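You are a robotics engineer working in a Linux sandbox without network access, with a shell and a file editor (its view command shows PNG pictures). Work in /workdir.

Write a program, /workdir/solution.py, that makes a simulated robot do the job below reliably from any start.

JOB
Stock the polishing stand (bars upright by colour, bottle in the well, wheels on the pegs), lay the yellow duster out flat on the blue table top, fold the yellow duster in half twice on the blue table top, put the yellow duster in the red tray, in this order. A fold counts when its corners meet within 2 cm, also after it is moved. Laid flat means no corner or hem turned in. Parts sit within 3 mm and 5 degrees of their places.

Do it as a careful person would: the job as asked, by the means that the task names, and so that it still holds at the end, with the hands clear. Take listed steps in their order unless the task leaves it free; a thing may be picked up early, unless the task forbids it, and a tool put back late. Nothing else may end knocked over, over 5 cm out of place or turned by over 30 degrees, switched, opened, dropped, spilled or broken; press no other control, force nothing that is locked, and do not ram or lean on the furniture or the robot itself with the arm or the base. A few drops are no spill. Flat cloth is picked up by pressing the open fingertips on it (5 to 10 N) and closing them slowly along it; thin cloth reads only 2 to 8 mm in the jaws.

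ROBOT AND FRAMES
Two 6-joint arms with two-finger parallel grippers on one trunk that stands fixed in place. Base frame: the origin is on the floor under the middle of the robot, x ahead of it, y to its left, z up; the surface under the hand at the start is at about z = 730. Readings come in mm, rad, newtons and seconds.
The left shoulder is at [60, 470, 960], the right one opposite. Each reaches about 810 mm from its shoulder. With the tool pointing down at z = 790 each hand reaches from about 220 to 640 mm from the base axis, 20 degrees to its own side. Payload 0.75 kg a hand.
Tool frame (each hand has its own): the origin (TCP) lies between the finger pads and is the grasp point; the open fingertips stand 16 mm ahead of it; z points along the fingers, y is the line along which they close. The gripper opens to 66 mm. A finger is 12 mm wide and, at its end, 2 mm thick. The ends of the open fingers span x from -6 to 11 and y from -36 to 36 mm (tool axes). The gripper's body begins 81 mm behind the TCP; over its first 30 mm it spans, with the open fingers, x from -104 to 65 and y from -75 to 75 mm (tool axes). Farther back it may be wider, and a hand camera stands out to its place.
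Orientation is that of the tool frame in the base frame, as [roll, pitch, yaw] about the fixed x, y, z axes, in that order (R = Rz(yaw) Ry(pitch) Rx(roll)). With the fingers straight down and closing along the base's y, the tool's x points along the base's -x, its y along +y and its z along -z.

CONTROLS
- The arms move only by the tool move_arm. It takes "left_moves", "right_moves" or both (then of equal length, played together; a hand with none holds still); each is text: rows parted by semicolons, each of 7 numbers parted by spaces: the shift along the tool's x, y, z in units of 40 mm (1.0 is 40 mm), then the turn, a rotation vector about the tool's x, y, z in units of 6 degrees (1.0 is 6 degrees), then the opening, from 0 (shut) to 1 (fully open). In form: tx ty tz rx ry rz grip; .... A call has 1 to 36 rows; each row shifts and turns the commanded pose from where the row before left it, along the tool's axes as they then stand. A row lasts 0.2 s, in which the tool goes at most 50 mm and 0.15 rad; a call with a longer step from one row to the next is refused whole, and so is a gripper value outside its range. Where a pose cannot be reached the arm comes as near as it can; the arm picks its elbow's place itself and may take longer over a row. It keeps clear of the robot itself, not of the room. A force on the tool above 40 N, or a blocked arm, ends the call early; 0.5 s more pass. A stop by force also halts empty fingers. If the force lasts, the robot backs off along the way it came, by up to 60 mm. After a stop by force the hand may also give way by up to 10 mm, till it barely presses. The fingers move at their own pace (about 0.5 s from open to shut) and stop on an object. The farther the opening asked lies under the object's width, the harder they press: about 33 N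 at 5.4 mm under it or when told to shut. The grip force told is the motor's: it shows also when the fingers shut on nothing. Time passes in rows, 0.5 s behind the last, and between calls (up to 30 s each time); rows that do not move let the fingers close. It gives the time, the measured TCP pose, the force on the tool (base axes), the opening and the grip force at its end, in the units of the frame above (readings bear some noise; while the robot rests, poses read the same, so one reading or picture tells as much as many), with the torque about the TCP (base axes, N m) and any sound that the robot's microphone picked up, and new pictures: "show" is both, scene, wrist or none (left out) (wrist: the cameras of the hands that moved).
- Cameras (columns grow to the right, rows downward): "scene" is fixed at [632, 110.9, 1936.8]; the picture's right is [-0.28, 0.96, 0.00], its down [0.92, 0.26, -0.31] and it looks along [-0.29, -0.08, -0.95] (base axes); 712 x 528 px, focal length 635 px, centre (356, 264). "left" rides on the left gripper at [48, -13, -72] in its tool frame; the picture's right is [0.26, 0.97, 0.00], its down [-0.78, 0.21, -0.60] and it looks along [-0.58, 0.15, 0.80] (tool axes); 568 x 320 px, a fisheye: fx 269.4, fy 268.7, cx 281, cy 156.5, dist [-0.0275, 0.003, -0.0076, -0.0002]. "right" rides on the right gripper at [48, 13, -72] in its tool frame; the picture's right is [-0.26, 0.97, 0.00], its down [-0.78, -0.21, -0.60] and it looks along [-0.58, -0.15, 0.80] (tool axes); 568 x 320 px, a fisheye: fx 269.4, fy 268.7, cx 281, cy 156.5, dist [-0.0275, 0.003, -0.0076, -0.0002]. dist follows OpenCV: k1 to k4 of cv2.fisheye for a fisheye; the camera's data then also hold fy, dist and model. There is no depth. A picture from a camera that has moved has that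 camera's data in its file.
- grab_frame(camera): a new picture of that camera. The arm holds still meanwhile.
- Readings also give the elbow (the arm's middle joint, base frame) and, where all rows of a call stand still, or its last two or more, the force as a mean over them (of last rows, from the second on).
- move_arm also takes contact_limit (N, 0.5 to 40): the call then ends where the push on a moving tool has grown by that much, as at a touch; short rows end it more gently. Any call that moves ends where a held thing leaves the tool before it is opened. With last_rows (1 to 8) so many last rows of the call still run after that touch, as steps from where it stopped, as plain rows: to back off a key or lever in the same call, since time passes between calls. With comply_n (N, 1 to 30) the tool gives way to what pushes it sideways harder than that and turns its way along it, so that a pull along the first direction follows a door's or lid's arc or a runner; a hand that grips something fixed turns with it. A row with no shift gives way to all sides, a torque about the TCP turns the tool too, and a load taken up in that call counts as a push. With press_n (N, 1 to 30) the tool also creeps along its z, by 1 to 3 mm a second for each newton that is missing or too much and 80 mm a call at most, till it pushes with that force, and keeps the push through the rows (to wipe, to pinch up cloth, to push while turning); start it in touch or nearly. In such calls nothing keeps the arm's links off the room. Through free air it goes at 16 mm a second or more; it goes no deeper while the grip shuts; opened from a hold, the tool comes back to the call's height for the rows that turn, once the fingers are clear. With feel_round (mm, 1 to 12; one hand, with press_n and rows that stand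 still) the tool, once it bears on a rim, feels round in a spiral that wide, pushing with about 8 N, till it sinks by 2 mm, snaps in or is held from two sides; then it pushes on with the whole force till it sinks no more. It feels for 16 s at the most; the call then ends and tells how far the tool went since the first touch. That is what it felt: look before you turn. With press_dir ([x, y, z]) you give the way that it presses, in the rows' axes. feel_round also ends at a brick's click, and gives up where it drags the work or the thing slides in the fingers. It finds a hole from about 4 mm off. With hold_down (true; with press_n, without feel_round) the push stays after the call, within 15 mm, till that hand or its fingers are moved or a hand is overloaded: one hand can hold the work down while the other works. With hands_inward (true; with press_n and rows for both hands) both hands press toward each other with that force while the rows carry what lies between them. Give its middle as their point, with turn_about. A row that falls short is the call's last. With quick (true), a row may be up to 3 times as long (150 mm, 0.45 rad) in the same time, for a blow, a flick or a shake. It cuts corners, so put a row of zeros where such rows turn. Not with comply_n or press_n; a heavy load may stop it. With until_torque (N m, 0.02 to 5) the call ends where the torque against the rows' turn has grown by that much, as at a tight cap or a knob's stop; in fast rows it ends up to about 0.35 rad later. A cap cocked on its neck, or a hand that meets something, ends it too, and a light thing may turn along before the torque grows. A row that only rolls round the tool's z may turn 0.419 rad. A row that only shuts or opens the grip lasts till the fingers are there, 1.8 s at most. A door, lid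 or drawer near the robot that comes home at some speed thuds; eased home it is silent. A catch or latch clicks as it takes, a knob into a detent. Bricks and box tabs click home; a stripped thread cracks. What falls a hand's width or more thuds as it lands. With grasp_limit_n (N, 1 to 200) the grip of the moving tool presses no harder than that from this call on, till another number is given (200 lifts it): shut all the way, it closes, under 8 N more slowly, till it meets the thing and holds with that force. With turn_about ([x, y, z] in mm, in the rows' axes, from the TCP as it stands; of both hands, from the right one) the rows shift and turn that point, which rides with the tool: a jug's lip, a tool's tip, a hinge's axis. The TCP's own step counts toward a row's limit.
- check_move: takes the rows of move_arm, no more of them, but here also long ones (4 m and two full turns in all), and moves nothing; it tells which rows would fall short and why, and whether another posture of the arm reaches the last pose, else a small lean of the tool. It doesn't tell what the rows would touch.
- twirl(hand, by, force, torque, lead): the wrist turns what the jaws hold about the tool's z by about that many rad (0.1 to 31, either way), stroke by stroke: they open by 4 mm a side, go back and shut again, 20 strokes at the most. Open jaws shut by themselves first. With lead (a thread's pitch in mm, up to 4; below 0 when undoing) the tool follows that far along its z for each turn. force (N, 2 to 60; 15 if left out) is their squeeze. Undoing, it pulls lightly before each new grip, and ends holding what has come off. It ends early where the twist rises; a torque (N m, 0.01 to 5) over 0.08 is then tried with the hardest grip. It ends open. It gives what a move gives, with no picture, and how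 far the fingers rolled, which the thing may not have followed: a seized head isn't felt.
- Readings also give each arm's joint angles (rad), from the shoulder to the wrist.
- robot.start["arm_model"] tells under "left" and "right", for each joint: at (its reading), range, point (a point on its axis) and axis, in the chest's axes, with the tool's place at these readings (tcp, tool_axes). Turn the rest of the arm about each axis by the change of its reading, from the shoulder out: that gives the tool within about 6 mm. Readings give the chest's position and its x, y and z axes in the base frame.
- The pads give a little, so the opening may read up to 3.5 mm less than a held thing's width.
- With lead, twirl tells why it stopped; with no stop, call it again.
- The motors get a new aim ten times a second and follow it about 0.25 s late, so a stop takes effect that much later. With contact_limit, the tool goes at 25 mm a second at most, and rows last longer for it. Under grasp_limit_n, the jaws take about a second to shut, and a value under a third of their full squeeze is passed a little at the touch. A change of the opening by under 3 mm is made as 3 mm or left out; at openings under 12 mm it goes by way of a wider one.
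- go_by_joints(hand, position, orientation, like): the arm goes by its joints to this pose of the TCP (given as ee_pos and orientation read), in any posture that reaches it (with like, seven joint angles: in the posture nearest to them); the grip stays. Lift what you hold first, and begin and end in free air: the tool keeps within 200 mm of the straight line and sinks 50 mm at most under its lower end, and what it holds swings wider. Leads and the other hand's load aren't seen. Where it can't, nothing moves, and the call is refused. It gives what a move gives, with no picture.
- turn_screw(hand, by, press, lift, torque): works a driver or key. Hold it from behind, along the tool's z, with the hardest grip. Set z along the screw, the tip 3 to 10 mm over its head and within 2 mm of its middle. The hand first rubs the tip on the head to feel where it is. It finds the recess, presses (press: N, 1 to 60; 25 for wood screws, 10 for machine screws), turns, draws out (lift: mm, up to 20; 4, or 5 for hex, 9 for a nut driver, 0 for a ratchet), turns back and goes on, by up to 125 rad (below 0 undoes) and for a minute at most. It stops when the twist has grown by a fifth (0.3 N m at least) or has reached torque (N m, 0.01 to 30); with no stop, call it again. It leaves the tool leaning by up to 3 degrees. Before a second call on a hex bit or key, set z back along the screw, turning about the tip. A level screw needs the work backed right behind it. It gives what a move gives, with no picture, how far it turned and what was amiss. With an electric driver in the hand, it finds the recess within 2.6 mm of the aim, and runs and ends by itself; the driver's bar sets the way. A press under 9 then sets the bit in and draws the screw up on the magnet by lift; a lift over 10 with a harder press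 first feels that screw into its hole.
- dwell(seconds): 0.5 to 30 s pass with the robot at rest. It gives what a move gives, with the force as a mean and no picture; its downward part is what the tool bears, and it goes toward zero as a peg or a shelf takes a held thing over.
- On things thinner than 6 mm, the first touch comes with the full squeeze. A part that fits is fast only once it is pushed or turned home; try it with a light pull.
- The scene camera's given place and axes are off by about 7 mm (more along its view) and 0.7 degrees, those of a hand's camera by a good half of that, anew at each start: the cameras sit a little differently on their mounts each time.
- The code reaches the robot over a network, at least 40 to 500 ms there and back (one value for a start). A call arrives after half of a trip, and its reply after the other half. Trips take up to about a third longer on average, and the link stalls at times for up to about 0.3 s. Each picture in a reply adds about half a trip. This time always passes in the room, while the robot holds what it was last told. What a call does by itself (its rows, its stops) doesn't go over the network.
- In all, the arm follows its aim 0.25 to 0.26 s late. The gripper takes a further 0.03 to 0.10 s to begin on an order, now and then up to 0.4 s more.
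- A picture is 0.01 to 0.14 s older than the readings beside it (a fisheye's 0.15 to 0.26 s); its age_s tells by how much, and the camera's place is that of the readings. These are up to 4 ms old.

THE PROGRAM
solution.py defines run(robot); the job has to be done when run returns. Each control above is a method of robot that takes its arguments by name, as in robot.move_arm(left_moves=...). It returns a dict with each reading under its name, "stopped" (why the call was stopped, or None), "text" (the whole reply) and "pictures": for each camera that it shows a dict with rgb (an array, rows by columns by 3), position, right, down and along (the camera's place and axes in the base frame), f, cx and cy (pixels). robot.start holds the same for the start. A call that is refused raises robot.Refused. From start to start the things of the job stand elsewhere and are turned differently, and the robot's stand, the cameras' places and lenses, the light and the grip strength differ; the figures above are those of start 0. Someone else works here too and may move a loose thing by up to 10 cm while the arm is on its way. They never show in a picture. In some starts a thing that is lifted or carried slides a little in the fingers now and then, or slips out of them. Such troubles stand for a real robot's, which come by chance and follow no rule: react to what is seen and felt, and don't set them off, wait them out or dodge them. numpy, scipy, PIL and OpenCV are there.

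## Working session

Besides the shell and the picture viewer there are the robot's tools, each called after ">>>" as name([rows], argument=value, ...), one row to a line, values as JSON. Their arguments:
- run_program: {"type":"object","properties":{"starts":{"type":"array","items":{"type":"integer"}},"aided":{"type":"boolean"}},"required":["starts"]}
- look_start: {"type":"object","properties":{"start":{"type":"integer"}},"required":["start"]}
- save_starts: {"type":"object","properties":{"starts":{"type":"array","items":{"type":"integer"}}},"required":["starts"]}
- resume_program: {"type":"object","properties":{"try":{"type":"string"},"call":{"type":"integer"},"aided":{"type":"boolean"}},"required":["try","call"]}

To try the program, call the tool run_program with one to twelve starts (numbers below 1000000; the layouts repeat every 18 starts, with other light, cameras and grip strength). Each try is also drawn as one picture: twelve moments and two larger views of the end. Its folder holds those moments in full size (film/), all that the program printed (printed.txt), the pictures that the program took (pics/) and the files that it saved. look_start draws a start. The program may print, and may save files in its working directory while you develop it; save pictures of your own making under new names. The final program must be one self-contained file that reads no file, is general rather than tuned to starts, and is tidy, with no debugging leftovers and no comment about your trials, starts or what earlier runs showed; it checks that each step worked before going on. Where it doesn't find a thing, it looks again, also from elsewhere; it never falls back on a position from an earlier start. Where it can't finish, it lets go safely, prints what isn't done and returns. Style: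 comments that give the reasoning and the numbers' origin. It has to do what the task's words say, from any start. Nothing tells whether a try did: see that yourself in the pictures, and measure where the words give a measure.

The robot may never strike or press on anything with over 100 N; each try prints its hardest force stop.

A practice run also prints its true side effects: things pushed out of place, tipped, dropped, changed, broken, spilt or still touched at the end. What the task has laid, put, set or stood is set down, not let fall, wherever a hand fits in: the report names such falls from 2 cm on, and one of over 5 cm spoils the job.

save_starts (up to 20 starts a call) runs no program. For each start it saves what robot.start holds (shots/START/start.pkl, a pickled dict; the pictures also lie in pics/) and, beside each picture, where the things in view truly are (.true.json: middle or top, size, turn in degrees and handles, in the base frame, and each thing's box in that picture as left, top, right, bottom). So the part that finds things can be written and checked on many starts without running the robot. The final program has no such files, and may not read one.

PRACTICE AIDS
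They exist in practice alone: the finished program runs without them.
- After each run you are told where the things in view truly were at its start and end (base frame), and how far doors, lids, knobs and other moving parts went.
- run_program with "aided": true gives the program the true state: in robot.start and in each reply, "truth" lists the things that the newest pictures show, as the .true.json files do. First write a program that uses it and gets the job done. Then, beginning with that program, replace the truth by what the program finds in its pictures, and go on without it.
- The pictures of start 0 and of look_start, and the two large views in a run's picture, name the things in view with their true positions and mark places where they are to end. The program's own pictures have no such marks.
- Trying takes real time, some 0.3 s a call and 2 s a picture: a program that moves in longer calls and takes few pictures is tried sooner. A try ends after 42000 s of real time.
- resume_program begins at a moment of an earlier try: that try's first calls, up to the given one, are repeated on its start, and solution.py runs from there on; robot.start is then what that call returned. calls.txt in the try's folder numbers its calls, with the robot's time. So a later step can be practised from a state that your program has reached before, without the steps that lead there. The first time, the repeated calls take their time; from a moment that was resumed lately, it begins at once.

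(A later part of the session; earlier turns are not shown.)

```bash
cd /workdir; cat src/55_cloth.py; sed -n 1,85p src/70_duster.py
```

```text
# ---------------------------------------------------------------- seeing the duster

SIDE = 292.0                            # of the square duster, measured in pictures of it lying flat
STEP = 2.0
BLUNT = 10.0                            # a corner that stays so far inside the square is turned in
SHORTEST_HEM = 85.0                     # on less there is no room for both hands


def cross(a, b):
    return a[..., 0] * b[..., 1] - a[..., 1] * b[..., 0]


def meeting(first, second):
    """Where two lines, a point and a direction each, cross."""
    (a, u), (b, v) = first, second
    return a + u * cross(b - a, v) / (cross(u, v) + 1e-9)


class Corner:
    """A point of the outline with the directions of the two borders that leave it."""

    def __init__(self, point, legs, bow, view):
        self.point, self.legs = point, legs
        self.inward = unit(legs[0] + legs[1])
        self.angle = np.arccos(np.clip(legs[0] @ legs[1], -1, 1))
        # How unlike the duster's own corner it is, whose hems run straight and at a right angle: 1 to 2 for those.
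        self.doubt = abs(self.angle - np.pi / 2) / (10 * DEG) + bow / 2
        # Folds make corners too, but mostly blunt ones, and their bulges are unevenly lit.
        grid = np.array([(a, b, 1) for a in range(5, 50, 3) for b in range(5, 50, 3) if a + b < 62], float)
        shade = np.log(view.colours(view.project(grid @ [[*legs[0], 0], [*legs[1], 0], at(point, 2)]), 0.5)[:, :2].mean(1) + 4)
        uneven = np.std(shade - grid @ np.linalg.lstsq(grid, shade, rcond=None)[0])
        self.chance = 1 / (1 + np.exp(max(0.0, self.angle - np.pi / 2) / (10 * DEG)) * (uneven / 0.06) ** 1.6)

    @property
    def clean(self):
        return self.doubt < 3.3

    def inside(self, depth):
        return self.point + depth * self.inward


class Hem:
    """A straight stretch of the outline from a corner on; a whole one ends at the next corner."""

    def __init__(self, start, end, side, whole, chance=1.0, doubt=0.0):
        self.start, self.end, self.whole, self.chance, self.doubt = start, end, whole, chance, doubt
        self.way, self.length = unit(end - start), norm(end - start)
        self.inward = side * left_of(self.way)


class Cloth:
    """The duster's outline on the table, counterclockwise, with a point every STEP mm."""

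    def __init__(self, view, blob, height):
        self.view = view
        contours = cv2.findContours(blob.astype(np.uint8), cv2.RETR_EXTERNAL, cv2.CHAIN_APPROX_NONE)[0]
        pixels = gaussian_filter1d(max(contours, key=len)[:, 0].astype(float), 1.0, axis=0, mode="wrap")
        pixels = self.on_edge(pixels)
        points = view.lift(pixels, height)[:, :2]
        if cross(points, np.roll(points, -1, 0)).sum() < 0:
            points = points[::-1]
        along = np.r_[0, np.cumsum(norm(points - np.roll(points, -1, 0)))]
        self.outline = np.array([np.interp(np.arange(0, along[-1], STEP), along[:-1], axis) for axis in points.T]).T
        self.area = cross(points, np.roll(points, -1, 0)).sum() / 2
        self.middle = view.lift(mask_pixels(blob).mean(0), height)[:2]
        pixels = view.project(np.c_[self.outline, np.full(len(self.outline), TABLE_Z + height)])
        columns, rows = np.rint(pixels).astype(int).T
        self.free = view.shows(pixels) & grown(view.clear, -3)[rows.clip(0, blob.shape[0] - 1),
                                                               columns.clip(0, blob.shape[1] - 1)]

    def on_edge(self, pixels):
        """Move border pixels to where the colour is half way from yellow to its surroundings."""
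        along = unit(np.roll(pixels, -2, 0) - np.roll(pixels, 2, 0))
        normals, offsets = np.c_[-along[:, 1], along[:, 0]], np.arange(-3, 3.1, 0.5)
        yellow = self.view.colours(pixels[:, None] + offsets[:, None] * normals[:, None]) @ (1.0, 0.3, -1.0)
        change = np.diff(yellow, axis=1) ** 2
        shift = change @ (offsets[1:] - 0.25) / (change.sum(1) + 1e-6)
        return pixels + gaussian_filter1d(shift, 1.0, mode="wrap")[:, None] * normals

    def corners(self):
        """The outline's convex bends, sharpest first."""
        points, span = self.outline, int(30 / STEP)
        back, ahead = unit(np.roll(points, span, 0) - points), unit(np.roll(points, -span, 0) - points)
        angles = np.arctan2(cross(ahead, back), np.sum(ahead * back, 1)) % (2 * np.pi)
        found = []
        for k in np.argsort(angles):
            around = np.arange(k - span, k + span + 1) % len(points)
            if angles[k] > 140 * DEG or angles[around].min() < angles[k] or not self.free[around[5:-5]].all():
                continue
            lines, bow = [], 0.0
            for side in (1, -1):
                leg = (k + side * np.arange(int(8 / STEP), int(60 / STEP))) % len(points)
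                leg = points[leg[self.free[leg]]] if self.free[leg].sum() > 8 else points[leg]
                axes = np.linalg.svd(leg - leg.mean(0))[2]
                lines.append((leg.mean(0), axes[0] * np.sign(axes[0] @ (leg.mean(0) - points[k]))))
                bow = max(bow, np.abs((leg - leg.mean(0)) @ axes[1]).max())
            meet = meeting(*lines)
            blunt = norm(meet - points[k])
            found.append(Corner(meet if blunt < 8 else points[k], (lines[0][1], lines[1][1]), max(bow, blunt / 3), self.view))
        return found

    def hems(self):
        """The straight stretches of the outline that begin at a corner."""
        corners, found = [corner for corner in self.corners() if corner.doubt < 4.5], []
        for corner, side in itertools.product(corners, (1, -1)):
            first = np.argmin(norm(self.outline - corner.point))
            indices = (first + side * np.arange(int((SIDE + 24) / STEP))) % len(self.outline)
            run = self.outline[indices] - corner.point
            for k in range(len(run) - 1, int(SHORTEST_HEM / STEP), -1):
                way, length = unit(run[k]), norm(run[k])
                if (np.abs(cross(run[:k], way)).max() < 4 + length / 30 and way @ corner.legs[side < 0] > np.cos(20 * DEG)
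                        and length > SHORTEST_HEM and self.free[indices[:k]].mean() > 0.8):
                    partners = [other for other in corners if norm(other.point - corner.point - run[k]) < 28
                                and norm(other.point - corner.point) > SIDE - 30]
                    if not partners or partners[0].chance < corner.chance:
                        found.append(Hem(corner.point, corner.point + run[k], side, False, corner.chance, corner.doubt))
                    if partners and side > 0:
                        # A fold across the duster has two square corners as well, so a whole hem is less sure.
                        other = partners[0]
                        chance = np.sort([corner.chance, other.chance]) @ (0.3, 0.7) - 0.15
                        found.append(Hem(corner.point, other.point, side, True, chance, max(corner.doubt, other.doubt)))
                    break
        return found

    def rectangle(self):
        """Corners of the rectangle along whose sides most of the outline runs, counterclockwise."""
        points = self.outline[self.free]
        (x, y), size, angle = cv2.minAreaRect(points.astype(np.float32))

        def misses(v):
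            local = np.abs((points - v[:2]) @ rot_z(v[2])[:2, :2])
            return (local - v[3:]).max(1)

        v = least_squares(misses, [x, y, angle * DEG, size[0] / 2, size[1] / 2], loss="cauchy",
                          f_scale=2.0, x_scale=[1, 1, 0.01, 1, 1]).x
        return v[:2] + (v[3:] * [(1, 1), (-1, 1), (-1, -1), (1, -1)]) @ rot_z(v[2])[:2, :2].T

    def frame(self):
        """That rectangle's middle, the direction of its sides that point away from the robot, and its depth and width."""
        corners = self.rectangle()
        sides = np.roll(corners, -1, 0) - corners
        k = np.argmax(unit(sides)[:, 0])
        return corners.mean(0), unit(sides[k]), norm(sides[[k, k - 1]])

    def end(self, way, width, guess, depth):
        """The middle of the duster's last `depth` mm along `way`, and the direction that this end faces.
        The duster is `width` wide there, with its middle about in line with the point `guess`."""
        points = self.outline[self.free]
        front = (points @ way).max(initial=-1e3)
        points = points[points @ way > front - depth]
        if len(points) * STEP < 0.6 * width:
            raise Lost

        def misses(v):
            local = (points - v[:2]) @ rot_z(angle_of(way) + v[2])[:2, :2]
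            return np.r_[softened(np.maximum(local[:, 0], np.abs(local[:, 1]) - width / 2), 2.0), cross(way, v[:2] - guess) / 20]

        starts = [guess + (front - 3 - guess @ way) * way + aside * left_of(way) for aside in (0, -20, 20)]
        v = min((least_squares(misses, [*start, 0.0], x_scale=[1, 1, 0.01]) for start in starts), key=lambda fit: fit.cost).x
        return v[:2], rot_z(angle_of(way) + v[2])[:2, 0]

    def beyond(self, point, way):
        """By how much the border lies past a point near it, along `way`; 0 if that border is hidden."""
        along, aside = ((self.outline[self.free] - point) @ np.c_[way, left_of(way)]).T
        near = (np.abs(along) < 30) & (np.abs(aside) < 62)
        return np.median(along[near]) if near.sum() > 8 else 0.0

    def chord(self, point, way, half_width=12.0):
        """The middle and the length of the cloth's extent along `way` through a point."""
        offsets = self.outline - point
        along = offsets[np.abs(cross(offsets, way)) < half_width] @ way
        if not along.min(initial=0) < 0 < along.max(initial=0):
            raise Lost
        back, front = np.median(along[along < 0]), np.median(along[along > 0])
        return point + (back + front) / 2 * way, front - back

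    def nearest(self, point):
        return self.outline[np.argmin(norm(self.outline - point))]

    def square(self):
        """Whether the whole square shows, its corners perhaps turned in."""
        return np.abs(sides_of(self.rectangle()) - SIDE).max() < 22

    def quad(self):
        """Where the hems would meet if they ran straight on at each corner of that rectangle."""
        corners, meets = self.rectangle(), []
        for k, corner in enumerate(corners):
            lines = []
            for other in corners[[k - 1, k - 3]]:
                way, offsets = unit(other - corner), self.outline - corner
                along, aside = offsets @ way, cross(way, offsets)
                near = (np.abs(aside) < 25) & (along > 30) & (along < 150)
                fit = least_squares(lambda v: v[0] + v[1] * along[near] / 100 - aside[near], [0, 0], loss="cauchy").x if near.any() else (0, 0)
                lines.append((corner + fit[0] * left_of(way), way + fit[1] / 100 * left_of(way)))
            meets.append(meeting(*lines))
        return np.array(meets)

    def shortfalls(self):
        """How far the outline stays from each of those points."""
        return np.array([norm(self.outline - corner).min() for corner in self.quad()])

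    def sides(self):
        """The hems of that square, less what is turned in at their ends."""
        corners, trims = self.quad(), [1.4 * short * (short > BLUNT) for short in self.shortfalls().clip(0, 35)]
        ways = unit(corners - np.roll(corners, 1, 0))
        return [Hem(corners[k - 1] + trims[k - 1] * ways[k], corners[k] - trims[k] * ways[k], 1, True,
                    1 - 0.6 * (trims[k - 1] > 0) - 0.6 * (trims[k] > 0)) for k in range(4)]

    def flat(self, blunt):
        return (self.area > 0.96 * SIDE ** 2 and np.abs(sides_of(self.rectangle()) - SIDE).max() < 14
                and self.shortfalls().max() < blunt)

    def folded(self, length):
        """Whether the outline is a neat rectangle, half the duster's side by `length`. A fold's bend takes up to 5 mm,
        and layers that miss each other by 2 cm add 1 cm or more."""
        size = np.sort(self.frame()[2])
        excess = size - (SIDE / 2, length)
        return -11 < excess.min() and excess.max() < 10 and self.area > 0.93 * size.prod() and self.shortfalls().max() < 18


def sides_of(corners):
    return norm(corners - np.roll(corners, -1, 0))


def cloth_in(view, height=2.0):
    """The duster as a picture shows it, taken to lie so high over the table; None if it doesn't show."""
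    # The arms are known only roughly by their poses. Better, all that is neither duster nor table hides something.
    known, view.clear = view.clear, np.ones_like(view.clear)
    yellow, (u, v) = view.painted("yellow"), (view.chroma - view.reference).transpose(2, 0, 1)
    view.clear = known | grown(grown(yellow | (v - u > -0.2) & (view.light > 22), 2), -2)
    found = blobs(grown(grown(yellow, 2), -2), 300)
    return Cloth(view, found[0], height) if found else None
# ---------------------------------------------------------------- spreading the duster
#
# The duster keeps a crease wherever it is bent back sharply. So a corner that may be turned in is never
# pinched, and the piece in the jaws, which can't turn over, always goes in front when the duster is laid.

X, Y = np.eye(2)
# A hem is pinched with one finger on the bare table, so that no strip is left over that could turn under.
HEM_DEPTH, HEM_END = SPAN / 2 - 3.5, 15.0
HANG = SIDE - 14                        # of the duster below two such pinches
TRAIL = SIDE * 2 ** 0.5 - 28            # and below one such pinch
LAYER = 2.5                             # the duster's thickness
LONG_GRIP = 185.0                       # hands farther apart than this lean little, and hold most of a hem
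OPEN_SHARE = 0.72                       # a duster that covers more of its area can't be lying double
TOE = 15 * DEG                          # bows the hanging duster so that its lower corners point away from the robot


class Spreader(Pincher):
    true_hem = X                        # the direction from the hem that the last lay left free, into the duster
    moves_left = 90                     # it takes about ten to spread it, but luck varies widely

    @property
    def lane(self):
        """From where to where along y the table is free between stand and tray."""
        return self.stand(box_points(*STAND_BOX))[:, 1].max(), self.tray(TRAY)[:, 1].min()

    @property
    def bed(self):
        """The middle of the duster's place: in that lane, as near as platform and table allow."""
        near = max(PLATFORM_X + 84, self.table.p[0] - TABLE_HALF[0] + 20)
        # The right arm runs out of reach when the table stands far to the left, so keep to the stand's side.
        return np.array([near + SIDE / 2, min(self.lane[0] + SIDE / 2 + 34, np.mean(self.lane))])

    @property
    def farthest(self):
        """How far ahead the fingertips may go, for the rails on the wall."""
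        return self.table.p[0] + TABLE_HALF[0] - 46

    def duster(self, height=2.0):
        """The duster's outline in a new picture from above."""
        for _ in range(3):
            view = self.look()
            cloth = cloth_in(view, height)
            if cloth:
                self.find_tray(view)
                return cloth
        raise Lost

    def within_reach(self, middle, apart, toe=0.0):
        """Whether both hands, side by side, can hold the duster so far apart about this point."""
        columns, body = self.obstacles(), hand_points(8)
        return all(any(arm.room(pose) > 0.08 and columns.clearance(pose(body)) > 10 and pose(HAND_BODY)[:, 2].min() > TABLE_Z + 15
                       for pose in reaching(arm, middle + side * apart / 2 * np.r_[Y, 0], -side * np.pi / 2,
                                            least_lean(apart), self.rolls[arm.name] - side * toe))
                   for arm, side in zip(self.arms, (1, -1)))

    def hem_grip(self, cloth, hem, exact, deeper=0.0, away=False):
        """Both hands' poses as far apart on a hem as they can get, or None. With the hands side by side the
        hem faces the robot, or else `away` from it. An `exact` grip has both corners with the ridges along the hem."""
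        stations = [HEM_END, hem.length - HEM_END]
        if not exact:
            stations += [station for trim in (20, 45, 70) for station in (HEM_END + trim, hem.length - HEM_END - trim)
                         if hem.length - trim > LONG_GRIP + 2 * HEM_END]
        options, grips = {}, []
        for arm, station in itertools.product(self.arms, stations):
            at_corner = station < 30 or hem.whole and station > hem.length - 30
            spot = cloth.nearest(hem.start + station * hem.way) + (HEM_DEPTH + deeper) * hem.inward
            turns = (-10, 0, 10) if exact else (-10, 0, 10, 80, 90, 100) if at_corner else (-20, -10, 0, 10, 20, 70, 90, 110)
            options[arm, station] = self.pinch_options(arm, spot, hem.way, turns, SPAN)
        for left, right in itertools.permutations(stations, 2):
            if (abs(left - right) > min(LONG_GRIP, hem.length - 2 * HEM_END - 1)
                    and (cross(hem.inward, hem.way) * (left - right) < 0) == away):
                pair = self.best_pair(options[self.left, left], options[self.right, right])
                if pair:
                    grips.append((pair[0] - abs(left - right) / 20, *pair[1:]))
        return min(grips, key=lambda grip: grip[0])[1:] if grips else None

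    def take_hem(self, hem, grip):
        """Pinch a hem. Returns how far apart to hold the hands, the y for their middle that keeps the duster
        in its lane, and how long it hangs."""
        note("HEM", hem.start, hem.end, hem.chance, hem.doubt)
        apart = self.pinch_both(*grip) - 5
        spare = max(0.0, SIDE - 2 * HEM_END - apart)        # of the held hem, beyond the second hand
        corner_right = norm(tips(self.right)[:2] - hem.start) < hem.length / 2
        self.true_hem = X if spare > 0.8 * SIDE or hem.whole else Y if corner_right else -Y
        return apart, self.bed[1] - spare * (0.45 if corner_right else 0.0), np.hypot(HANG, 0.7 * spare)
```

```bash
cd /workdir; cat dev/exp.py; cat dev/debug.py; cat dev/o.sh; cat src/45_room.py
```

```text
def queued():
    lines = open('/workdir/dev/queue.txt').read().strip().split('\n')
    open('/workdir/dev/queue.txt', 'w').write('\n'.join(lines[1:]) + '\n'); note('JOB', lines[0]); return lines[0]
import pickle, time, traceback
np.set_printoptions(suppress=True, precision=1, linewidth=220)
_OUT = open('out.txt', 'w')
_STATE = {'n': 0, 't': 0, 'log': [], 'w0': time.time()}
def note(*words):
    print('[%d %.0fs %.0fw]' % (_STATE['n'], _STATE['t'], time.time() - _STATE['w0']), *[('%.2f' % w if isinstance(w, float) else w) for w in words], file=_OUT, flush=True)
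class Spy:
    def __init__(s, robot): s.r = robot; s.start = robot.start; s.Refused = robot.Refused; s.truth = robot.start.get('truth')
    def __getattr__(s, name):
        def call(**k):
            r = getattr(s.r, name)(**k); _STATE['n'] += 1; _STATE['t'] = r.get('time', _STATE['t'])
            if r.get('truth'): s.truth = r['truth']
            s.last = r
            if r.get('stopped'): note('STOP', r['stopped'][:70])
            ex = [l for l in r['text'].split('\n') if not l.startswith(('time', 'left_', 'right_', 'chest', 'left joints', 'right joints', 'taken', 'stopped', 'stops so far'))]
            if ex: note('TEXT', ' / '.join(ex)[:200])
            return r
        return call
_look = World.look
def _spy_look(self, arm=None):
    v = _look(self, arm)
    d = dict(rgb=v.rgb.astype(np.uint8), lens=v.lens.__dict__, p=v.pose.p, R=v.pose.R, clear=np.packbits(v.clear), ref=v.reference, name=arm.name if arm else 'scene',
             truth=getattr(self.robot, 'truth', None), hands={a.name: (a.pose.p, a.pose.R, a.width) for a in self.arms}, given={k: self.given[k] + self.errors[k] for k in ('stand', 'table') if k in self.given})
    pickle.dump(d, open('v%03d.pkl' % _STATE['n'], 'wb'))
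    v.number = _STATE['n']
    return v
World.look = _spy_look
def save_world(w, f='world.pkl'):
    pickle.dump(dict(errors=w.errors, given={k: (v.p, v.R) if isinstance(v, Pose) else v for k, v in w.given.items()}, refs=w.references), open(f, 'wb'))
class _P(pickle.Pickler):
    def persistent_id(s, o):
        if isinstance(o, Pose): return ('Pose', o.p, o.R)
        if isinstance(o, Part): return ('Part', o.colour, o.pose.p, o.pose.R)
        if isinstance(o, Arm): return ('Arm', o.name)
        if isinstance(o, (View, Matches, Spy)): return ('none',)
        return None
def checkpoint(w, tag=''):
    note('CHECKPOINT', tag)
    d = {k: v for k, v in w.__dict__.items() if k not in ('robot', 'sightings', 'left', 'right', 'arms')}
    _P(open('ck%03d.pkl' % _STATE['n'], 'wb')).dump(dict(w=d, arms={a.name: a.__dict__ for a in w.arms}, n=_STATE['n'], truth=w.robot.truth))
def restore(cls, robot, path):
    w = cls.__new__(cls); w.robot = Spy(robot); w.left = Arm.__new__(Arm); w.right = Arm.__new__(Arm); w.arms = (w.left, w.right); w.sightings = []
    class U(pickle.Unpickler):
        def persistent_load(s, i): return Pose(i[1], i[2]) if i[0] == 'Pose' else getattr(w, i[1]) if i[0] == 'Arm' else Part(i[1], Pose(i[2], i[3])) if i[0] == 'Part' else None
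    d = U(open(path, 'rb')).load(); w.__dict__.update(d['w'])
    for k, v in d['arms'].items(): getattr(w, k).__dict__.update(v)
    _STATE['n'] = d['n']
    if not w.robot.truth: w.robot.truth = d['truth']
    return w
def resumed(robot):
    """The checkpoint, of those named in dev/resume.txt, that fits the state in which this run begins."""
    if robot.start['time'] < 0.5: return None
    class U(pickle.Unpickler):
        def persistent_load(s, i): return i
    def miss(path):
        d = U(open(path, 'rb')).load()
        return sum(norm(d['arms'][n]['read_pose'][1] - robot.start[n + '_ee_pos']) for n in ('left', 'right'))
    paths = ['/workdir/runs/' + l.strip() for l in open('/workdir/dev/resume.txt') if l.strip()]
    best = min(paths, key=miss); note('resumed', best, miss(best))
    return best
def true(w, name): return [t for t in (w.robot.truth or []) if t['name'] == name]
def cloth_truth(w, tag=''):
    if tag in ('tent', 'sheet', 'laid') or tag.endswith('!'): w.look()
    t = true(w, 'yellow duster')
    if not t: note(tag, 'no cloth truth'); return None
    c = np.array(t[0]['own_corners']); c[:, 2] -= 730
    note(tag, 'CLOTH', c.astype(int).tolist(), 'top', t[0]['top_z'] - 730, 'open', t[0].get('lies_open'))
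    return c
def report(w, tag, cloth, ok=None):
    t = true(w, 'yellow duster'); m, ahead, size = cloth.frame()
    words = [np.round(size), 'short %d' % cloth.shortfalls().max(), 'fill %.3f' % (cloth.area / size.prod()), round(angle_of(ahead) / DEG), ok]
    if t:
        t = t[0]; c = np.array(t['own_corners']) - (0, 0, 730)
        local = np.c_[(c[:, :2] - m) @ np.array([ahead, left_of(ahead)]).T, c[:, 2]]
        gaps = [(round(norm(c[i] - c[j])), round(norm((c[i] - c[j])[:2]))) for i in range(4) for j in range(i) if norm(c[i] - c[j]) < 120]
        words = [np.round(local).astype(int).tolist(), 'top', round(t['top_z'] - 730), 'GAP', gaps if len(gaps) < 3 else np.max(gaps, 0)] + words
    note('=', tag, *words); checkpoint(w)
    if ok is not None and PEEK and size.min() < 175 and size.min() > 130 and (size.max() < 175 or size.max() > 275):
        ys = (19, -16, -51) if size.max() < 200 else (104, 69, 34, -66, -101, -136)
        a = w.left; ns = []
        for y in ys:
            poses = [tips_at(at(m - 15 * ahead + y * left_of(ahead), 105), angle_of(ahead), -15 * DEG, -p * DEG) for p in (0, 5, 10, 15, 20, 25, 30)]
            pose = next((p for p in poses if a.room(p) > 0.03), None)
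            if pose is None: note('no survey'); continue
            w.fly(a, pose, opening=66); ns.append(w.look(a).number)
        note('SURVEY', tag, ns); w.park()
PEEK = False
#!/bin/sh
cd /workdir; date +%H:%M; for d in $(ls -d runs/* | tail -${1:-1}); do echo $d; grep -v -E 'CHECKPOINT|pressed|resumed|= start' $d/out.txt | sed -E 's/ [0-9]+s [0-9]+w\]//; s/, /,/g; s/ open [0-9.]+//; s/CLOTH //' | cut -c1-190; done
# ---------------------------------------------------------------- keeping the hand clear

TIP_X = 3.4                             # the middle of the fingertips along the tool's x
FLIGHT = 105.0                          # over the table; the tallest thing, the bottle in its well, is 86


def spaced(*ranges):
    return np.array(list(itertools.product(*(np.linspace(a, b, int((b - a) / 14) + 2) if b > a else [a]
                                             for a, b in ranges))))


# The gripper's body as described, and a box round the camera.
HAND_BODY = np.vstack([spaced((-104, 65), (-75, 75), (-81, -81)), spaced((30, 72), (-34, 34), (-61, -61)),
                       spaced((72, 72), (-34, 34), (-110, -75)), spaced((65, 65), (-75, 75), (-125, -95)),
                       spaced((-104, -104), (-40, 40), (-125, -95)), spaced((45, 45), (-40, 40), (-200, -140))])


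def hand_points(width):
    """Points on the hand in the tool frame. The fingers widen and thicken from their tips on."""
    fingers = [(x, side * (width / 2 + out), TIP - up) for up in range(0, 76, 6) for side in (-1, 1)
               for x in (-1.4 - 0.19 * up, 8.2 + 0.15 * up) for out in (0.0, 2 + 0.6 * up)]
    return np.vstack([fingers, HAND_BODY])


class Columns:
    """Obstacles as upright columns: (pose, half sizes, rounding, top over the table) each."""

    def __init__(self, columns):
        self.middles = np.array([pose.p[:2] for pose, *_ in columns])
        self.turns = np.exp(-1j * np.array([pose.yaw for pose, *_ in columns]))
        self.halves, self.radii, self.tops = (np.array([column[k] for column in columns], float) for k in (1, 2, 3))

    def clearance(self, points):
        local = ((points[:, None, :2] - self.middles) @ (1, 1j)) * self.turns
        dx, dy = np.abs(local.real) - self.halves[:, 0], np.abs(local.imag) - self.halves[:, 1]
        aside = np.hypot(dx.clip(0), dy.clip(0)) + np.maximum(dx, dy).clip(None, 0) - self.radii
        over = points[:, 2:] - TABLE_Z - self.tops
        return (np.hypot(aside.clip(0), over.clip(0)) + np.maximum(aside, over).clip(None, 0)).min()


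class Pilot(Finder):
    """Moves the hands between the things."""

    def obstacles(self, but=None):
        stand = self.stand
        columns = [(on_table(PLATFORM_X - 500, 0), (500, 590), 0, PLATFORM_Z - TABLE_Z),
                   (self.table * Pose((TABLE_HALF[0] + 470, 0, 0)), (500, 2000), 0, 2000),    # the wall's rails
                   (stand * Pose((np.mean(RACK[:2]), np.mean(RACK[2:]), 0)),
                    (np.ptp(RACK[:2]) / 2, np.ptp(RACK[2:]) / 2), 0, RACK_TOP),
                   (stand * Pose((*WELL, 0)), (0, 0), WELL_RADIUS, RACK_TOP)]
        columns += [(stand * Pose((*peg, 0)), (0, 0), 5, PEG_TOP) for peg in PEGS]
        columns += [(self.tray * Pose(R=rot_z(k * np.pi / 2)) * Pose((TRAY_HALF - 3, 0, 0)), (3, TRAY_HALF), 0, TRAY_RIM)
                    for k in range(4)]
        for part in self.loose + self.seated:
            if part is but:
                continue
            top = part.points[:, 2].max() - TABLE_Z
            if part.upright and part.kind != "bar":
                columns.append((part.pose, (0, 0), SHAPES[part.kind][:, 0].max(), top))
            else:
                (x, y), size, angle = cv2.minAreaRect(part.points[:, :2].astype(np.float32))
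                columns.append((on_table(x, y, angle * DEG), np.divide(size, 2), 0, top))
        return Columns(columns)

    def fly(self, arm, goal, load=np.zeros((0, 3)), opening=None, but=None):
        """Swing to a goal, by the lowest arc that keeps the hand and its load (tool frame) clear."""
        columns, here = self.obstacles(but), arm.pose
        points = np.vstack([hand_points(max(arm.width, opening or 0)), load])
        enough = min(15.0, columns.clearance(here(points)) - 3, columns.clearance(goal(points)) - 3)
        ways = []
        for height in (0, FLIGHT + 10, FLIGHT + 50, FLIGHT + 100):
            a, b = (pose.raised(max(0.0, TABLE_Z + height - pose(points)[:, 2].min())) for pose in (here, goal))
            path = (line(here, a) if a.p[2] > here.p[2] else []) + arm.swing(b, a)
            path += line(b, goal) if b.p[2] > goal.p[2] else []
            ways.append((min(columns.clearance(pose(points)) for pose in path), path))
            if ways[-1][0] > enough:
                break
        return self.play({arm: max(ways, key=lambda way: way[0])[1]}, None if opening is None else {arm: opening})
```

```bash
cd /workdir; cat >> dev/folds.py <<'EOF'
def turn_strip(w, cloth, to, goal, rate=0.08, force=4, off=0, span=66., spy=False):
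    arm, (middle, ahead, size) = w.left, cloth.frame(); h = angle_of(ahead); angle = to * DEG - h; goal = np.array(goal, float)
    parts = eased(max(abs(angle) / rate, norm(goal - middle) / 8))
    path = [tips_at(at(middle + p * (goal - middle) + off * rot_z(h + p * angle)[:2, 0], 0), h + p * angle) for p in [0, *parts]]
    note('room', min(arm.room(p) for p in path))
    w.touch(arm, path[0], span, force)
    w.stroke(arm, [pose.raised(tips(arm)[2] - TABLE_Z) for pose in path[1:]], span, force)
    if spy: peek(w, 'turned')
    w.go(arm, hovering(arm.pose, FLIGHT), speed=15)
EOF
echo "turn_strip(w,c,85,(430,100)); c=rel(w,'turned')" > dev/queue.txt; ./b.sh main_k5
```

```text
(no output)
```

>>> resume_program(try="129_start64", call=272, aided=true)

```text
start 64: the program ran to its end; ended at 675 s after 9 calls; force stops 0; side effects: none; picture: runs/135_start64/film.png
truly, at the start (base frame, mm): compound bar middle [349.0, -170.0, 766.0], turned 67.0 degrees; compound bar middle [390.0, -274.0, 766.0], turned -53.0 degrees; compound bar middle [391.0, -39.0, 766.0], turned -106.0 degrees; felt wheel middle [259.0, -108.0, 739.0], turned 2.0 degrees; felt wheel middle [256.0, -188.0, 739.0], turned 94.0 degrees; felt wheel middle [317.0, -275.0, 739.0], turned 72.0 degrees; polish bottle middle [299.0, -360.0, 770.0], turned -42.0 degrees; yellow duster middle [465.0, 96.0, 748.0], its own corners [[476.0, 79.0, 731.0], [472.0, -24.0, 731.0], [410.0, 76.0, 790.0], [486.0, 240.0, 731.0]], 27% lying open; blue table top top [442.0, 80.0, 730.0], turned 90.0 degrees; red tray top [400.0, 375.0, 734.0], turned 90.0 degrees
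truly, at the end (base frame, mm): compound bar middle [512.0, -142.0, 774.0], turned 90.0 degrees; compound bar middle [512.0, -202.0, 774.0], turned 90.0 degrees; compound bar middle [512.0, -263.0, 774.0], turned -90.0 degrees; felt wheel middle [450.0, -314.0, 747.0], turned 150.0 degrees; felt wheel middle [450.0, -230.0, 747.0], turned 105.0 degrees; felt wheel middle [450.0, -146.0, 747.0], turned 43.0 degrees; polish bottle middle [511.0, -329.0, 778.0], turned -23.0 degrees; yellow duster middle [426.0, 103.0, 733.0], its own corners [[585.0, 145.0, 731.0], [294.0, 191.0, 731.0], [291.0, 195.0, 732.0], [581.0, 144.0, 733.0]], 51% lying open; blue table top top [442.0, 80.0, 730.0], turned 90.0 degrees; red tray top [400.0, 375.0, 734.0], turned 90.0 degrees; brown spares box left lid wing middle [282.0, -685.0, 731.0], turned to 0.0 degrees (shut 90.0, open 0.0); brown spares box lid flap middle [378.0, -587.0, 731.0], turned to 0.0 degrees (shut 90.0, open 0.0); brown spares box lid middle [378.0, -688.0, 731.0], turned to 0.0 degrees (shut 90.0, open 0.0); white tray middle [142.0, 682.0, 740.0], turned 0.0 degrees; brown spares box left back ear middle [272.0, -795.0, 731.0], turned to 0.0 degrees (shut 90.0, open 0.0); brown spares box back wall middle [378.0, -795.0, 731.0], turned to -0.0 degrees (shut 90.0, open 0.0)
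truly, parts that move: brown spares box left lid wing turns from 90 (shut) to 0 (open) degrees: 0 at the start, 0 to 0 on the way, 0 at the end; brown spares box lid flap turns from 90 (shut) to 0 (open) degrees: 0 at the start, 0 to 0 on the way, 0 at the end; brown spares box lid turns from 90 (shut) to 0 (open) degrees: 0 at the start, 0 to 0 on the way, 0 at the end; brown spares box left back ear turns from 90 (shut) to 0 (open) degrees: 0 at the start, 0 to 0 on the way, 0 at the end; brown spares box back wall turns from 90 (shut) to 0 (open) degrees: -0 at the start, -0 to -0 on the way, -0 at the end
```

```bash
cd /workdir; grep '= start' runs/135_start64/out.txt; dev/o.sh 1; python3 dev/tv.py 2 1.2 200,200 135_start64:all
```

```text
[273 0s 1w] = start [[68, -147, 1], [65, 150, 1], [69, 153, 2], [68, -143, 3]] top 14 GAP [(5, 5), (4, 4)] [150. 297.] short 3 fill 0.994 -7 None
04:33
runs/135_start64
[272 JOB turn_strip(w,c,85,(430,100)); c=rel(w,'turned')
[273 room 0.29
[281 = turned [[149,73,1],[-145,69,1],[-149,72,2],[146,71,3]] top 14 GAP [(5,5),(5,4)] [296. 148.] short 3 fill 0.996 -10 None
```

View /workdir/v/a.png

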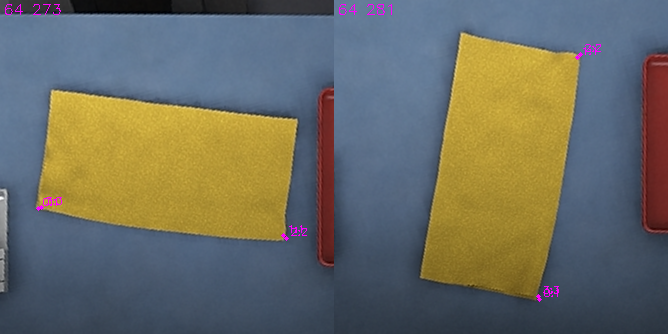

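```bash
cd /workdir; cat >> dev/folds.py <<'EOF'
H3 = dict(inset=12, la=18, lb=25, lift1=72, pull=8, z1=30, gape=60, insetF=24, z2=9, tension=2, hang=118, high=25, sweep=60, speed=18, p0=0, p1=35, drop=.86, low=10, x=300, zo=0, comb=25)
def h3(w, cloth, toward=(0, 1), **k):
    P = {**H3, **k}; spy = lambda tag: P.get('spy') and peek(w, tag); a, b = w.right, w.left; real = not hasattr(w, 'rig')
    middle, ahead, size = cloth.frame(); across = ahead if size[0] < size[1] else left_of(ahead); across = across * np.sign(across @ toward); way = -left_of(across); h = angle_of(across)
    centre, depth = cloth.chord(middle, across, 24)
    O = cloth.chord(centre - (depth / 2 - 25) * across, way)[0] - 25 * across; F = cloth.chord(centre + (depth / 2 - 25) * across, way)[0] + 25 * across
    def right(s, z): return tips_at(at(O + s * across + P.get('err', 0), z), h, P['la'] * DEG)
    def left(z, s=0): return tips_at(at(F - (P['insetF'] - s) * across + P.get('err2', 0), z), h, -P['lb'] * DEG) if P.get('rev', 1) else tips_at(at(F - (P['insetF'] - s) * across + P.get('err2', 0), z), h + np.pi, P['lb'] * DEG)
    w.pinch(a, right(P['inset'], 0), SPINE_SPAN); s = P['inset']
    w.bear({a: through([a.pose, right(s + P['pull'], P['lift1']), right(s + P['pull'] / 2, P['z1'])], 12)})
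    if real: note('gap', hands_gaps([left(P['z2']), left(70, 25)], [a.pose]).ravel(), b.room(left(P['z2'])))
    w.fly(b, left(75, 35), opening=P['gape'])
    if real and P.get('spy'): w.look(b)
    w.go(b, left(P['z2']), speed=12)
    if real and P.get('spy'): w.look(b)
    spy('astride'); widths = closing(P['gape'], 7); w.hold_still({b: widths}, len(widths), grasp_limit_n=200); note('held', a.width, b.width); w.check_hold(a, b)
    if real and P.get('spy'): w.look(b)
    pivot = at((tips(a) + tips(b)) / 2, P['z2']); base = Pose(pivot, rot_z(angle_of(way))).inv()
    local = {a: base * a.pose.moved(np.r_[-P['tension'] / 2 * across, P['zo']]), b: base * b.pose.moved(np.r_[P['tension'] / 2 * across, 0])}
    hang, p0, p1, y = P['hang'], P['p0'], P['p1'], P.get('y', pivot[1]); x = P['x'] if real else pivot[0] - 120
    def move(*st):
        paths = {m: [Pose(at(r, r[2]), rot_z(r[3] * DEG) @ rot_y(-r[4] * DEG)) * local[m] for r in paced(st, P['speed'])[1:]] for m in (a, b)}
        if real: cols = w.obstacles(); note('room', [round(min(m.room(p) for p in paths[m]), 2) for m in (a, b)], [round(min(cols.clearance(p(hand_points(8))) for p in paths[m])) for m in (a, b)])
        w.bear(paths)
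    yaw = angle_of(way) / DEG; y2 = 0 if real else yaw; u = rot_z(y2 * DEG)[:2, 0]; end = np.array([x, y]) if real else pivot[:2] - 120 * u
    st = [(*pivot[:2], P['z2'], yaw, 0), (*pivot[:2], hang + P['high'], yaw, p0 / 2)]
    st += [(*(end + s * u), z, y2, p) for s, z, p in [(hang + P['sweep'], hang + P['high'], p0), (hang + P['sweep'] - 12, hang + 2, p0), (hang, P['drop'] * hang, p0), (0.72 * hang, 0.72 * hang, (p0 + p1) / 2), (0.45 * hang, 0.56 * hang, p1), (0.2 * hang, 0.32 * hang, p1), (4, 22, p1), (0, P['low'], p1)]]
    move(*st[:3]); spy('hung')
    if not real: note('hang', tips(b)[2] - 730 - w.rig.s.X()[:, 2].min())
    move(*st[2:]); spy('down')
    if not real and not P.get('real'): return slip_off(w, [a, b], -u, 30)
    widths = np.array([13., 24.]); up = {m: m.pose.R[:, 1] * np.sign(m.pose.R[:2, 1] @ u) for m in (a, b)}
    w.play({m: [m.pose.moved(up[m] * k / 2) for k in widths] for m in (a, b)}, {m: widths for m in (a, b)})
    w.play({m: through([m.pose, m.pose.moved(np.r_[-P['comb'] * u, 6]), m.pose.moved(np.r_[-(P['comb'] + 8) * u, 50])], 12) for m in (a, b)})
    w.play({m: line(m.pose, hovering(m.pose, FLIGHT), 20) for m in (a, b)})
EOF
echo "135_start64/ck281.pkl" >> dev/resume.txt; ls runs/135_start64; tail -3 runs/135_start64/calls.txt | cut -c1-150
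echo "h3(w,c,spy=True,x=340); c=rel(w,'h3')" > dev/queue.txt; ./b.sh main_k5; grep -n "def hovering" -A8 src/*.py | head -20; grep -n "def park" -A16 src/*.py
```

```text
calls.txt
ck273.pkl
ck281.pkl
film
film.png
out.txt
pics
printed.txt
solution.py
v273.pkl
v281.pkl
279 669.8 s move_arm
280 674.4 s move_arm
281 674.7 s grab_frame
src/50_stock.py:34:def hovering(tool, height):
src/50_stock.py-35-    """The tool drawn back along the fingers till their tips are so high over the table."""
src/50_stock.py-36-    tips = tool((TIP_X, 0, TIP))[2] - TABLE_Z
src/50_stock.py-37-    return tool.backed(max(0.0, height - tips) / -tool.R[2, 2])
src/50_stock.py-38-
src/50_stock.py-39-
src/50_stock.py-40-class Seat:
src/50_stock.py-41-    """A part's place. `rim` is how far over it the part meets the pocket, well or peg."""
src/50_stock.py-42-
src/30_world.py:210:    def park(self, *arms):
src/30_world.py-211-        """Beside the shoulders the hands hide nothing of the table from above."""
src/30_world.py-212-        paths = {}
src/30_world.py-213-        for arm in arms or self.arms:
src/30_world.py-214-            outward = np.sign(arm.shoulder[1])
src/30_world.py-215-            goal = Pose(arm.shoulder + (215, outward * 170, 10), hand_turn(outward * 20 * DEG))
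src/30_world.py-216-            if norm(arm.pose.p - goal.p) > 40:
src/30_world.py-217-                paths[arm] = arm.swing(goal)
src/30_world.py-218-        if paths:
src/30_world.py-219-            self.play(paths)
src/30_world.py-220-
src/30_world.py-221-    def blue_middle(self, view):
src/30_world.py-222-        """The table's middle by the blue in the scene camera's picture, good to 1 cm. The platform may hide the
src/30_world.py-223-        near edge, so the distance is taken from the far one, of which the last 9 mm don't show as blue."""
src/30_world.py-224-        blue = blobs((norm(view.chroma - view.reference) < 0.09) & view.clear, 5000)
src/30_world.py-225-        if not blue:
src/30_world.py-226-            return None
```

```bash
cd /workdir; sed -i '$d' dev/resume.txt; echo "turn_strip(w,c,92,(430,100)); c=rel(w,'turned'); h3(w,c,spy=True,x=340); c=rel(w,'h3')" > dev/queue.txt
```

```text
(no output)
```

>>> resume_program(try="129_start64", call=272, aided=true)

```text
start 64: the program ran to its end; ended at 713 s after 23 calls; force stops 0; side effects: duster is still touched; picture: runs/136_start64/film.png
truly, at the start (base frame, mm): compound bar middle [349.0, -170.0, 766.0], turned 67.0 degrees; compound bar middle [390.0, -274.0, 766.0], turned -53.0 degrees; compound bar middle [391.0, -39.0, 766.0], turned -106.0 degrees; felt wheel middle [259.0, -108.0, 739.0], turned 2.0 degrees; felt wheel middle [256.0, -188.0, 739.0], turned 94.0 degrees; felt wheel middle [317.0, -275.0, 739.0], turned 72.0 degrees; polish bottle middle [299.0, -360.0, 770.0], turned -42.0 degrees; yellow duster middle [465.0, 96.0, 748.0], its own corners [[476.0, 79.0, 731.0], [472.0, -24.0, 731.0], [410.0, 76.0, 790.0], [486.0, 240.0, 731.0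]], 27% lying open; blue table top top [442.0, 80.0, 730.0], turned 90.0 degrees; red tray top [400.0, 375.0, 734.0], turned 90.0 degrees
truly, at the end (base frame, mm): compound bar middle [512.0, -142.0, 774.0], turned 90.0 degrees; compound bar middle [512.0, -202.0, 774.0], turned 90.0 degrees; compound bar middle [512.0, -263.0, 774.0], turned -90.0 degrees; felt wheel middle [450.0, -314.0, 747.0], turned 150.0 degrees; felt wheel middle [450.0, -230.0, 747.0], turned 105.0 degrees; felt wheel middle [450.0, -146.0, 747.0], turned 43.0 degrees; polish bottle middle [511.0, -329.0, 778.0], turned -23.0 degrees; yellow duster middle [500.0, 119.0, 800.0], its own corners [[496.0, 203.0, 738.0], [477.0, 180.0, 760.0], [458.0, 187.0, 764.0], [528.0, 191.0, 761.0]], 12% lying open; blue table top top [442.0, 80.0, 730.0], turned 90.0 degrees; red tray top [400.0, 375.0, 734.0], turned 90.0 degrees; red tray middle [400.0, 375.0, 742.0], turned -90.0 degrees
truly, parts that move: brown spares box left lid wing turns from 90 (shut) to 0 (open) degrees: 0 at the start, 0 to 0 on the way, 0 at the end; brown spares box lid flap turns from 90 (shut) to 0 (open) degrees: 0 at the start, 0 to 0 on the way, 0 at the end; brown spares box lid turns from 90 (shut) to 0 (open) degrees: 0 at the start, 0 to 0 on the way, 0 at the end; brown spares box left back ear turns from 90 (shut) to 0 (open) degrees: 0 at the start, 0 to 0 on the way, 0 at the end; brown spares box back wall turns from 90 (shut) to 0 (open) degrees: -0 at the start, -0 to -0 on the way, -0 at the end
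```

```bash
cd /workdir; dev/o.sh 1; python3 dev/raw.py 3 0.8 136_start64:all
```

```text
04:37
runs/136_start64
[272 JOB turn_strip(w,c,92,(430,100)); c=rel(w,'turned'); h3(w,c,spy=True,x=340); c=rel(w,'h3')
[273 room 0.29
[281 = turned [[149,74,1],[-144,70,1],[-147,73,2],[144,71,3]] top 14 GAP [(5,5),(6,5)] [296. 147.] short 3 fill 0.998 -3 None
[286 pinched right [4.2 6.4 2.4] [-1.5 -2.6  9.3] 4.80
[287 gap [20.2 36.8] 0.44
[292 astride [[564,133,1],[296,145,1],[295,145,3],[558,133,3]] top 36.00
[293 held 3.90 4.50
[294 room [np.float64(-0.27),np.float64(0.44)] [57,32]
[295 STOP stopped in row 14 (right hand): the held thing left the tool; the comm
[295 Traceback (most recent call last):
  File "solution.py",line 2913,in run
    exec(job,globals(),dict(w=w,c=cloth))
    ~~~~^^^^^^^^^^^^^^^^^^^^^^^^^^^^^^^^^^^^
  File "<string>",line 1,in <module>
  File "solution.py",line 2901,in h3
    move(*st[:3]); spy('hung')
    ~~~~^^^^^^^^^
  File "solution.py",line 2897,in move
    w.bear(paths)
    ~~~~~~^^^^^^^
  File "solution.py",line 1919,in bear
    raise Lost
<run_path>.Lost
```

View /workdir/v/a.png

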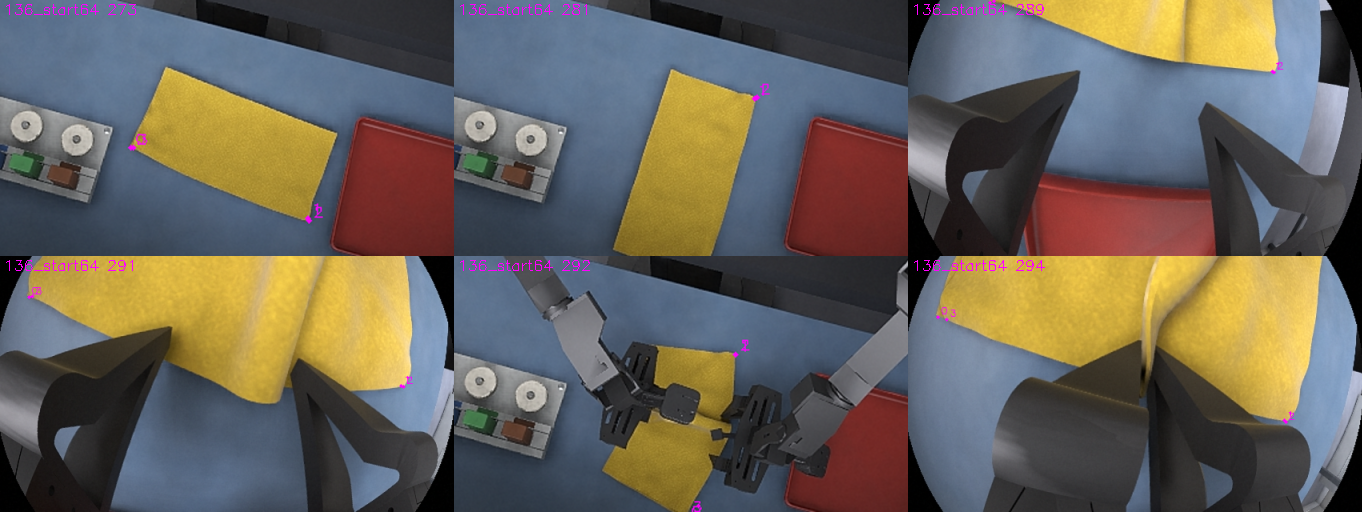

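```bash
cd /workdir; python3 - <<'EOF'
s=open('dev/folds.py').read()
s+='''
H4 = dict(inset=12, insetF=18, la=24, lb=20, span=60., lift=0, tension=2, high=25, sweep=60, speed=18, p0=0, p1=35, drop=.86, low=10, x=300, comb=25, force=PRESS)
def both(w, cloth, toward=(0, 1), **k):
    P = {**H4, **k}; a, b = w.right, w.left; real = not hasattr(w, 'rig'); span = P['span']
    middle, ahead, size = cloth.frame(); across = ahead if size[0] < size[1] else left_of(ahead); across = across * np.sign(across @ toward); way = -left_of(across); h = angle_of(across)
    centre, depth = cloth.chord(middle, across, 24)
    O = cloth.chord(centre - (depth / 2 - 25) * across, way)[0] - (25 - P['inset']) * across; F = cloth.chord(centre + (depth / 2 - 25) * across, way)[0] + (25 - P['insetF']) * across
    right = tips_at(at(O, 0), h, P['la'] * DEG); left = tips_at(at(F, 0), h, -P['lb'] * DEG) if P.get('rev', 1) else tips_at(at(F, 0), h + np.pi, P['lb'] * DEG)
    if real: note('gap', hands_gaps([left], [right]).ravel(), a.room(right), b.room(left))
    w.touch(a, right, span, PRESS); w.touch(b, left, span, P['force']); widths = closing(span, 5)
    if P['lift']:
        w.hold_still({a: widths}, len(widths), grasp_limit_n=200); w.go(a, a.pose.raised(P['lift']), speed=8)
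        if P.get('spy'): w.look(b); peek(w, 'O')
        w.hold_still({b: widths}, len(widths), grasp_limit_n=200)
    elif w.hold_still({m: widths for m in (a, b)}, len(widths), grasp_limit_n=200): w.hold_still({m: 0 for m in (a, b)}, 2)
    note('held', a.width, b.width, tips(a) - at(O, 0), tips(b) - at(F, 0))
    if P.get('spy'):
        if real: w.look(b); w.look(a)
        peek(w, 'held')
    w.check_hold(a, b); w.grips = right, left
def hang2(w, **k):
    P = {**H4, **k}; spy = lambda tag: P.get('spy') and peek(w, tag); a, b = w.right, w.left; real = not hasattr(w, 'rig')
    across = unit((tips(b) - tips(a))[:2]); way = -left_of(across)
    pivot = at((tips(a) + tips(b)) / 2, 3); base = Pose(pivot, rot_z(angle_of(way))).inv()
    local = {m: base * m.pose.moved(np.r_[s * P['tension'] / 2 * across, TABLE_Z + 3 - tips(m)[2]]) for m, s in ((a, -1), (b, 1))}
    hang, p0, p1, y = HALF - P['span'] / 2 + 3, P['p0'], P['p1'], P.get('y', pivot[1])
    def move(*st):
        paths = {m: [Pose(at(r, r[2]), rot_z(r[3] * DEG) @ rot_y(-r[4] * DEG)) * local[m] for r in paced(st, P['speed'])[1:]] for m in (a, b)}
        if real: cols = w.obstacles(); note('room', [float(round(min(m.room(p) for p in paths[m]), 2)) for m in (a, b)], [round(min(cols.clearance(p(hand_points(8))) for p in paths[m])) for m in (a, b)])
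        w.bear(paths)
    yaw = angle_of(way) / DEG; y2 = P.get('yaw', 0) if real else yaw; u = rot_z(y2 * DEG)[:2, 0]; end = np.array([P['x'], y]) if real else pivot[:2] - 120 * u
    st = [(*pivot[:2], 3, yaw, 0), (*pivot[:2], hang + P['high'], yaw, p0 / 2)]
    st += [(*(end + s * u), z, y2, p) for s, z, p in [(hang + P['sweep'], hang + P['high'], p0), (hang + P['sweep'] - 12, hang + 2, p0), (hang, P['drop'] * hang, p0), (0.72 * hang, 0.72 * hang, (p0 + p1) / 2), (0.45 * hang, 0.56 * hang, p1), (0.2 * hang, 0.32 * hang, p1), (4, 22, p1), (0, P['low'], p1)]]
    move(*st[:3]); spy('hung')
    move(*st[2:]); spy('down')
    widths = np.array([13., 24.]); up = {m: m.pose.R[:, 1] * np.sign(m.pose.R[:2, 1] @ u) for m in (a, b)}
    w.play({m: [m.pose.moved(up[m] * k / 2) for k in widths] for m in (a, b)}, {m: widths for m in (a, b)})
    w.play({m: through([m.pose, m.pose.moved(np.r_[-P['comb'] * u, 6]), m.pose.moved(np.r_[-(P['comb'] + 8) * u, 50])], 12) for m in (a, b)})
    w.play({m: line(m.pose, m.pose.raised(50), 20) for m in (a, b)})
'''
open('dev/folds.py','w').write(s)
EOF
echo "turn_strip(w,c,92,(420,80)); c=rel(w,'turned'); both(w,c,spy=True); hang2(w,spy=True,x=325,p0=15,p1=20,comb=12); c=rel(w,'h4')" > dev/queue.txt; ./b.sh main_k5
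```

```text
(no output)
```

>>> resume_program(try="129_start64", call=272, aided=true)

```text
start 64: the program ran to its end; ended at 725 s after 31 calls; force stops 0; side effects: none; picture: runs/137_start64/film.png
truly, at the start (base frame, mm): compound bar middle [349.0, -170.0, 766.0], turned 67.0 degrees; compound bar middle [390.0, -274.0, 766.0], turned -53.0 degrees; compound bar middle [391.0, -39.0, 766.0], turned -106.0 degrees; felt wheel middle [259.0, -108.0, 739.0], turned 2.0 degrees; felt wheel middle [256.0, -188.0, 739.0], turned 94.0 degrees; felt wheel middle [317.0, -275.0, 739.0], turned 72.0 degrees; polish bottle middle [299.0, -360.0, 770.0], turned -42.0 degrees; yellow duster middle [465.0, 96.0, 748.0], its own corners [[476.0, 79.0, 731.0], [472.0, -24.0, 731.0], [410.0, 76.0, 790.0], [486.0, 240.0, 731.0]], 27% lying open; blue table top top [442.0, 80.0, 730.0], turned 90.0 degrees; red tray top [400.0, 375.0, 734.0], turned 90.0 degrees
truly, at the end (base frame, mm): compound bar middle [512.0, -142.0, 774.0], turned 90.0 degrees; compound bar middle [512.0, -202.0, 774.0], turned 90.0 degrees; compound bar middle [512.0, -263.0, 774.0], turned -90.0 degrees; felt wheel middle [450.0, -314.0, 747.0], turned 150.0 degrees; felt wheel middle [450.0, -230.0, 747.0], turned 105.0 degrees; felt wheel middle [450.0, -146.0, 747.0], turned 43.0 degrees; polish bottle middle [511.0, -329.0, 778.0], turned -23.0 degrees; yellow duster middle [384.0, 95.0, 735.0], its own corners [[459.0, 168.0, 731.0], [457.0, 153.0, 731.0], [448.0, 159.0, 731.0], [460.0, 158.0, 733.0]], 26% lying open; blue table top top [442.0, 80.0, 730.0], turned 90.0 degrees; red tray top [400.0, 375.0, 734.0], turned 90.0 degrees; brown spares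 box left lid wing middle [282.0, -685.0, 731.0], turned to 0.0 degrees (shut 90.0, open 0.0); brown spares box lid flap middle [378.0, -587.0, 731.0], turned to 0.0 degrees (shut 90.0, open 0.0); brown spares box lid middle [378.0, -688.0, 731.0], turned to 0.0 degrees (shut 90.0, open 0.0); white tray middle [142.0, 682.0, 740.0], turned 0.0 degrees; brown spares box left back ear middle [272.0, -795.0, 731.0], turned to 0.0 degrees (shut 90.0, open 0.0); brown spares box back wall middle [378.0, -795.0, 731.0], turned to -0.0 degrees (shut 90.0, open 0.0)
truly, parts that move: brown spares box left lid wing turns from 90 (shut) to 0 (open) degrees: 0 at the start, 0 to 0 on the way, 0 at the end; brown spares box lid flap turns from 90 (shut) to 0 (open) degrees: 0 at the start, 0 to 0 on the way, 0 at the end; brown spares box lid turns from 90 (shut) to 0 (open) degrees: 0 at the start, 0 to 0 on the way, 0 at the end; brown spares box left back ear turns from 90 (shut) to 0 (open) degrees: 0 at the start, 0 to 0 on the way, 0 at the end; brown spares box back wall turns from 90 (shut) to 0 (open) degrees: -0 at the start, -0 to -0 on the way, -0 at the end; brown spares box right lid wing turns from 90 (shut) to 0 (open) degrees: 0 at the start, 0 to 0 on the way, 0 at the end
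```

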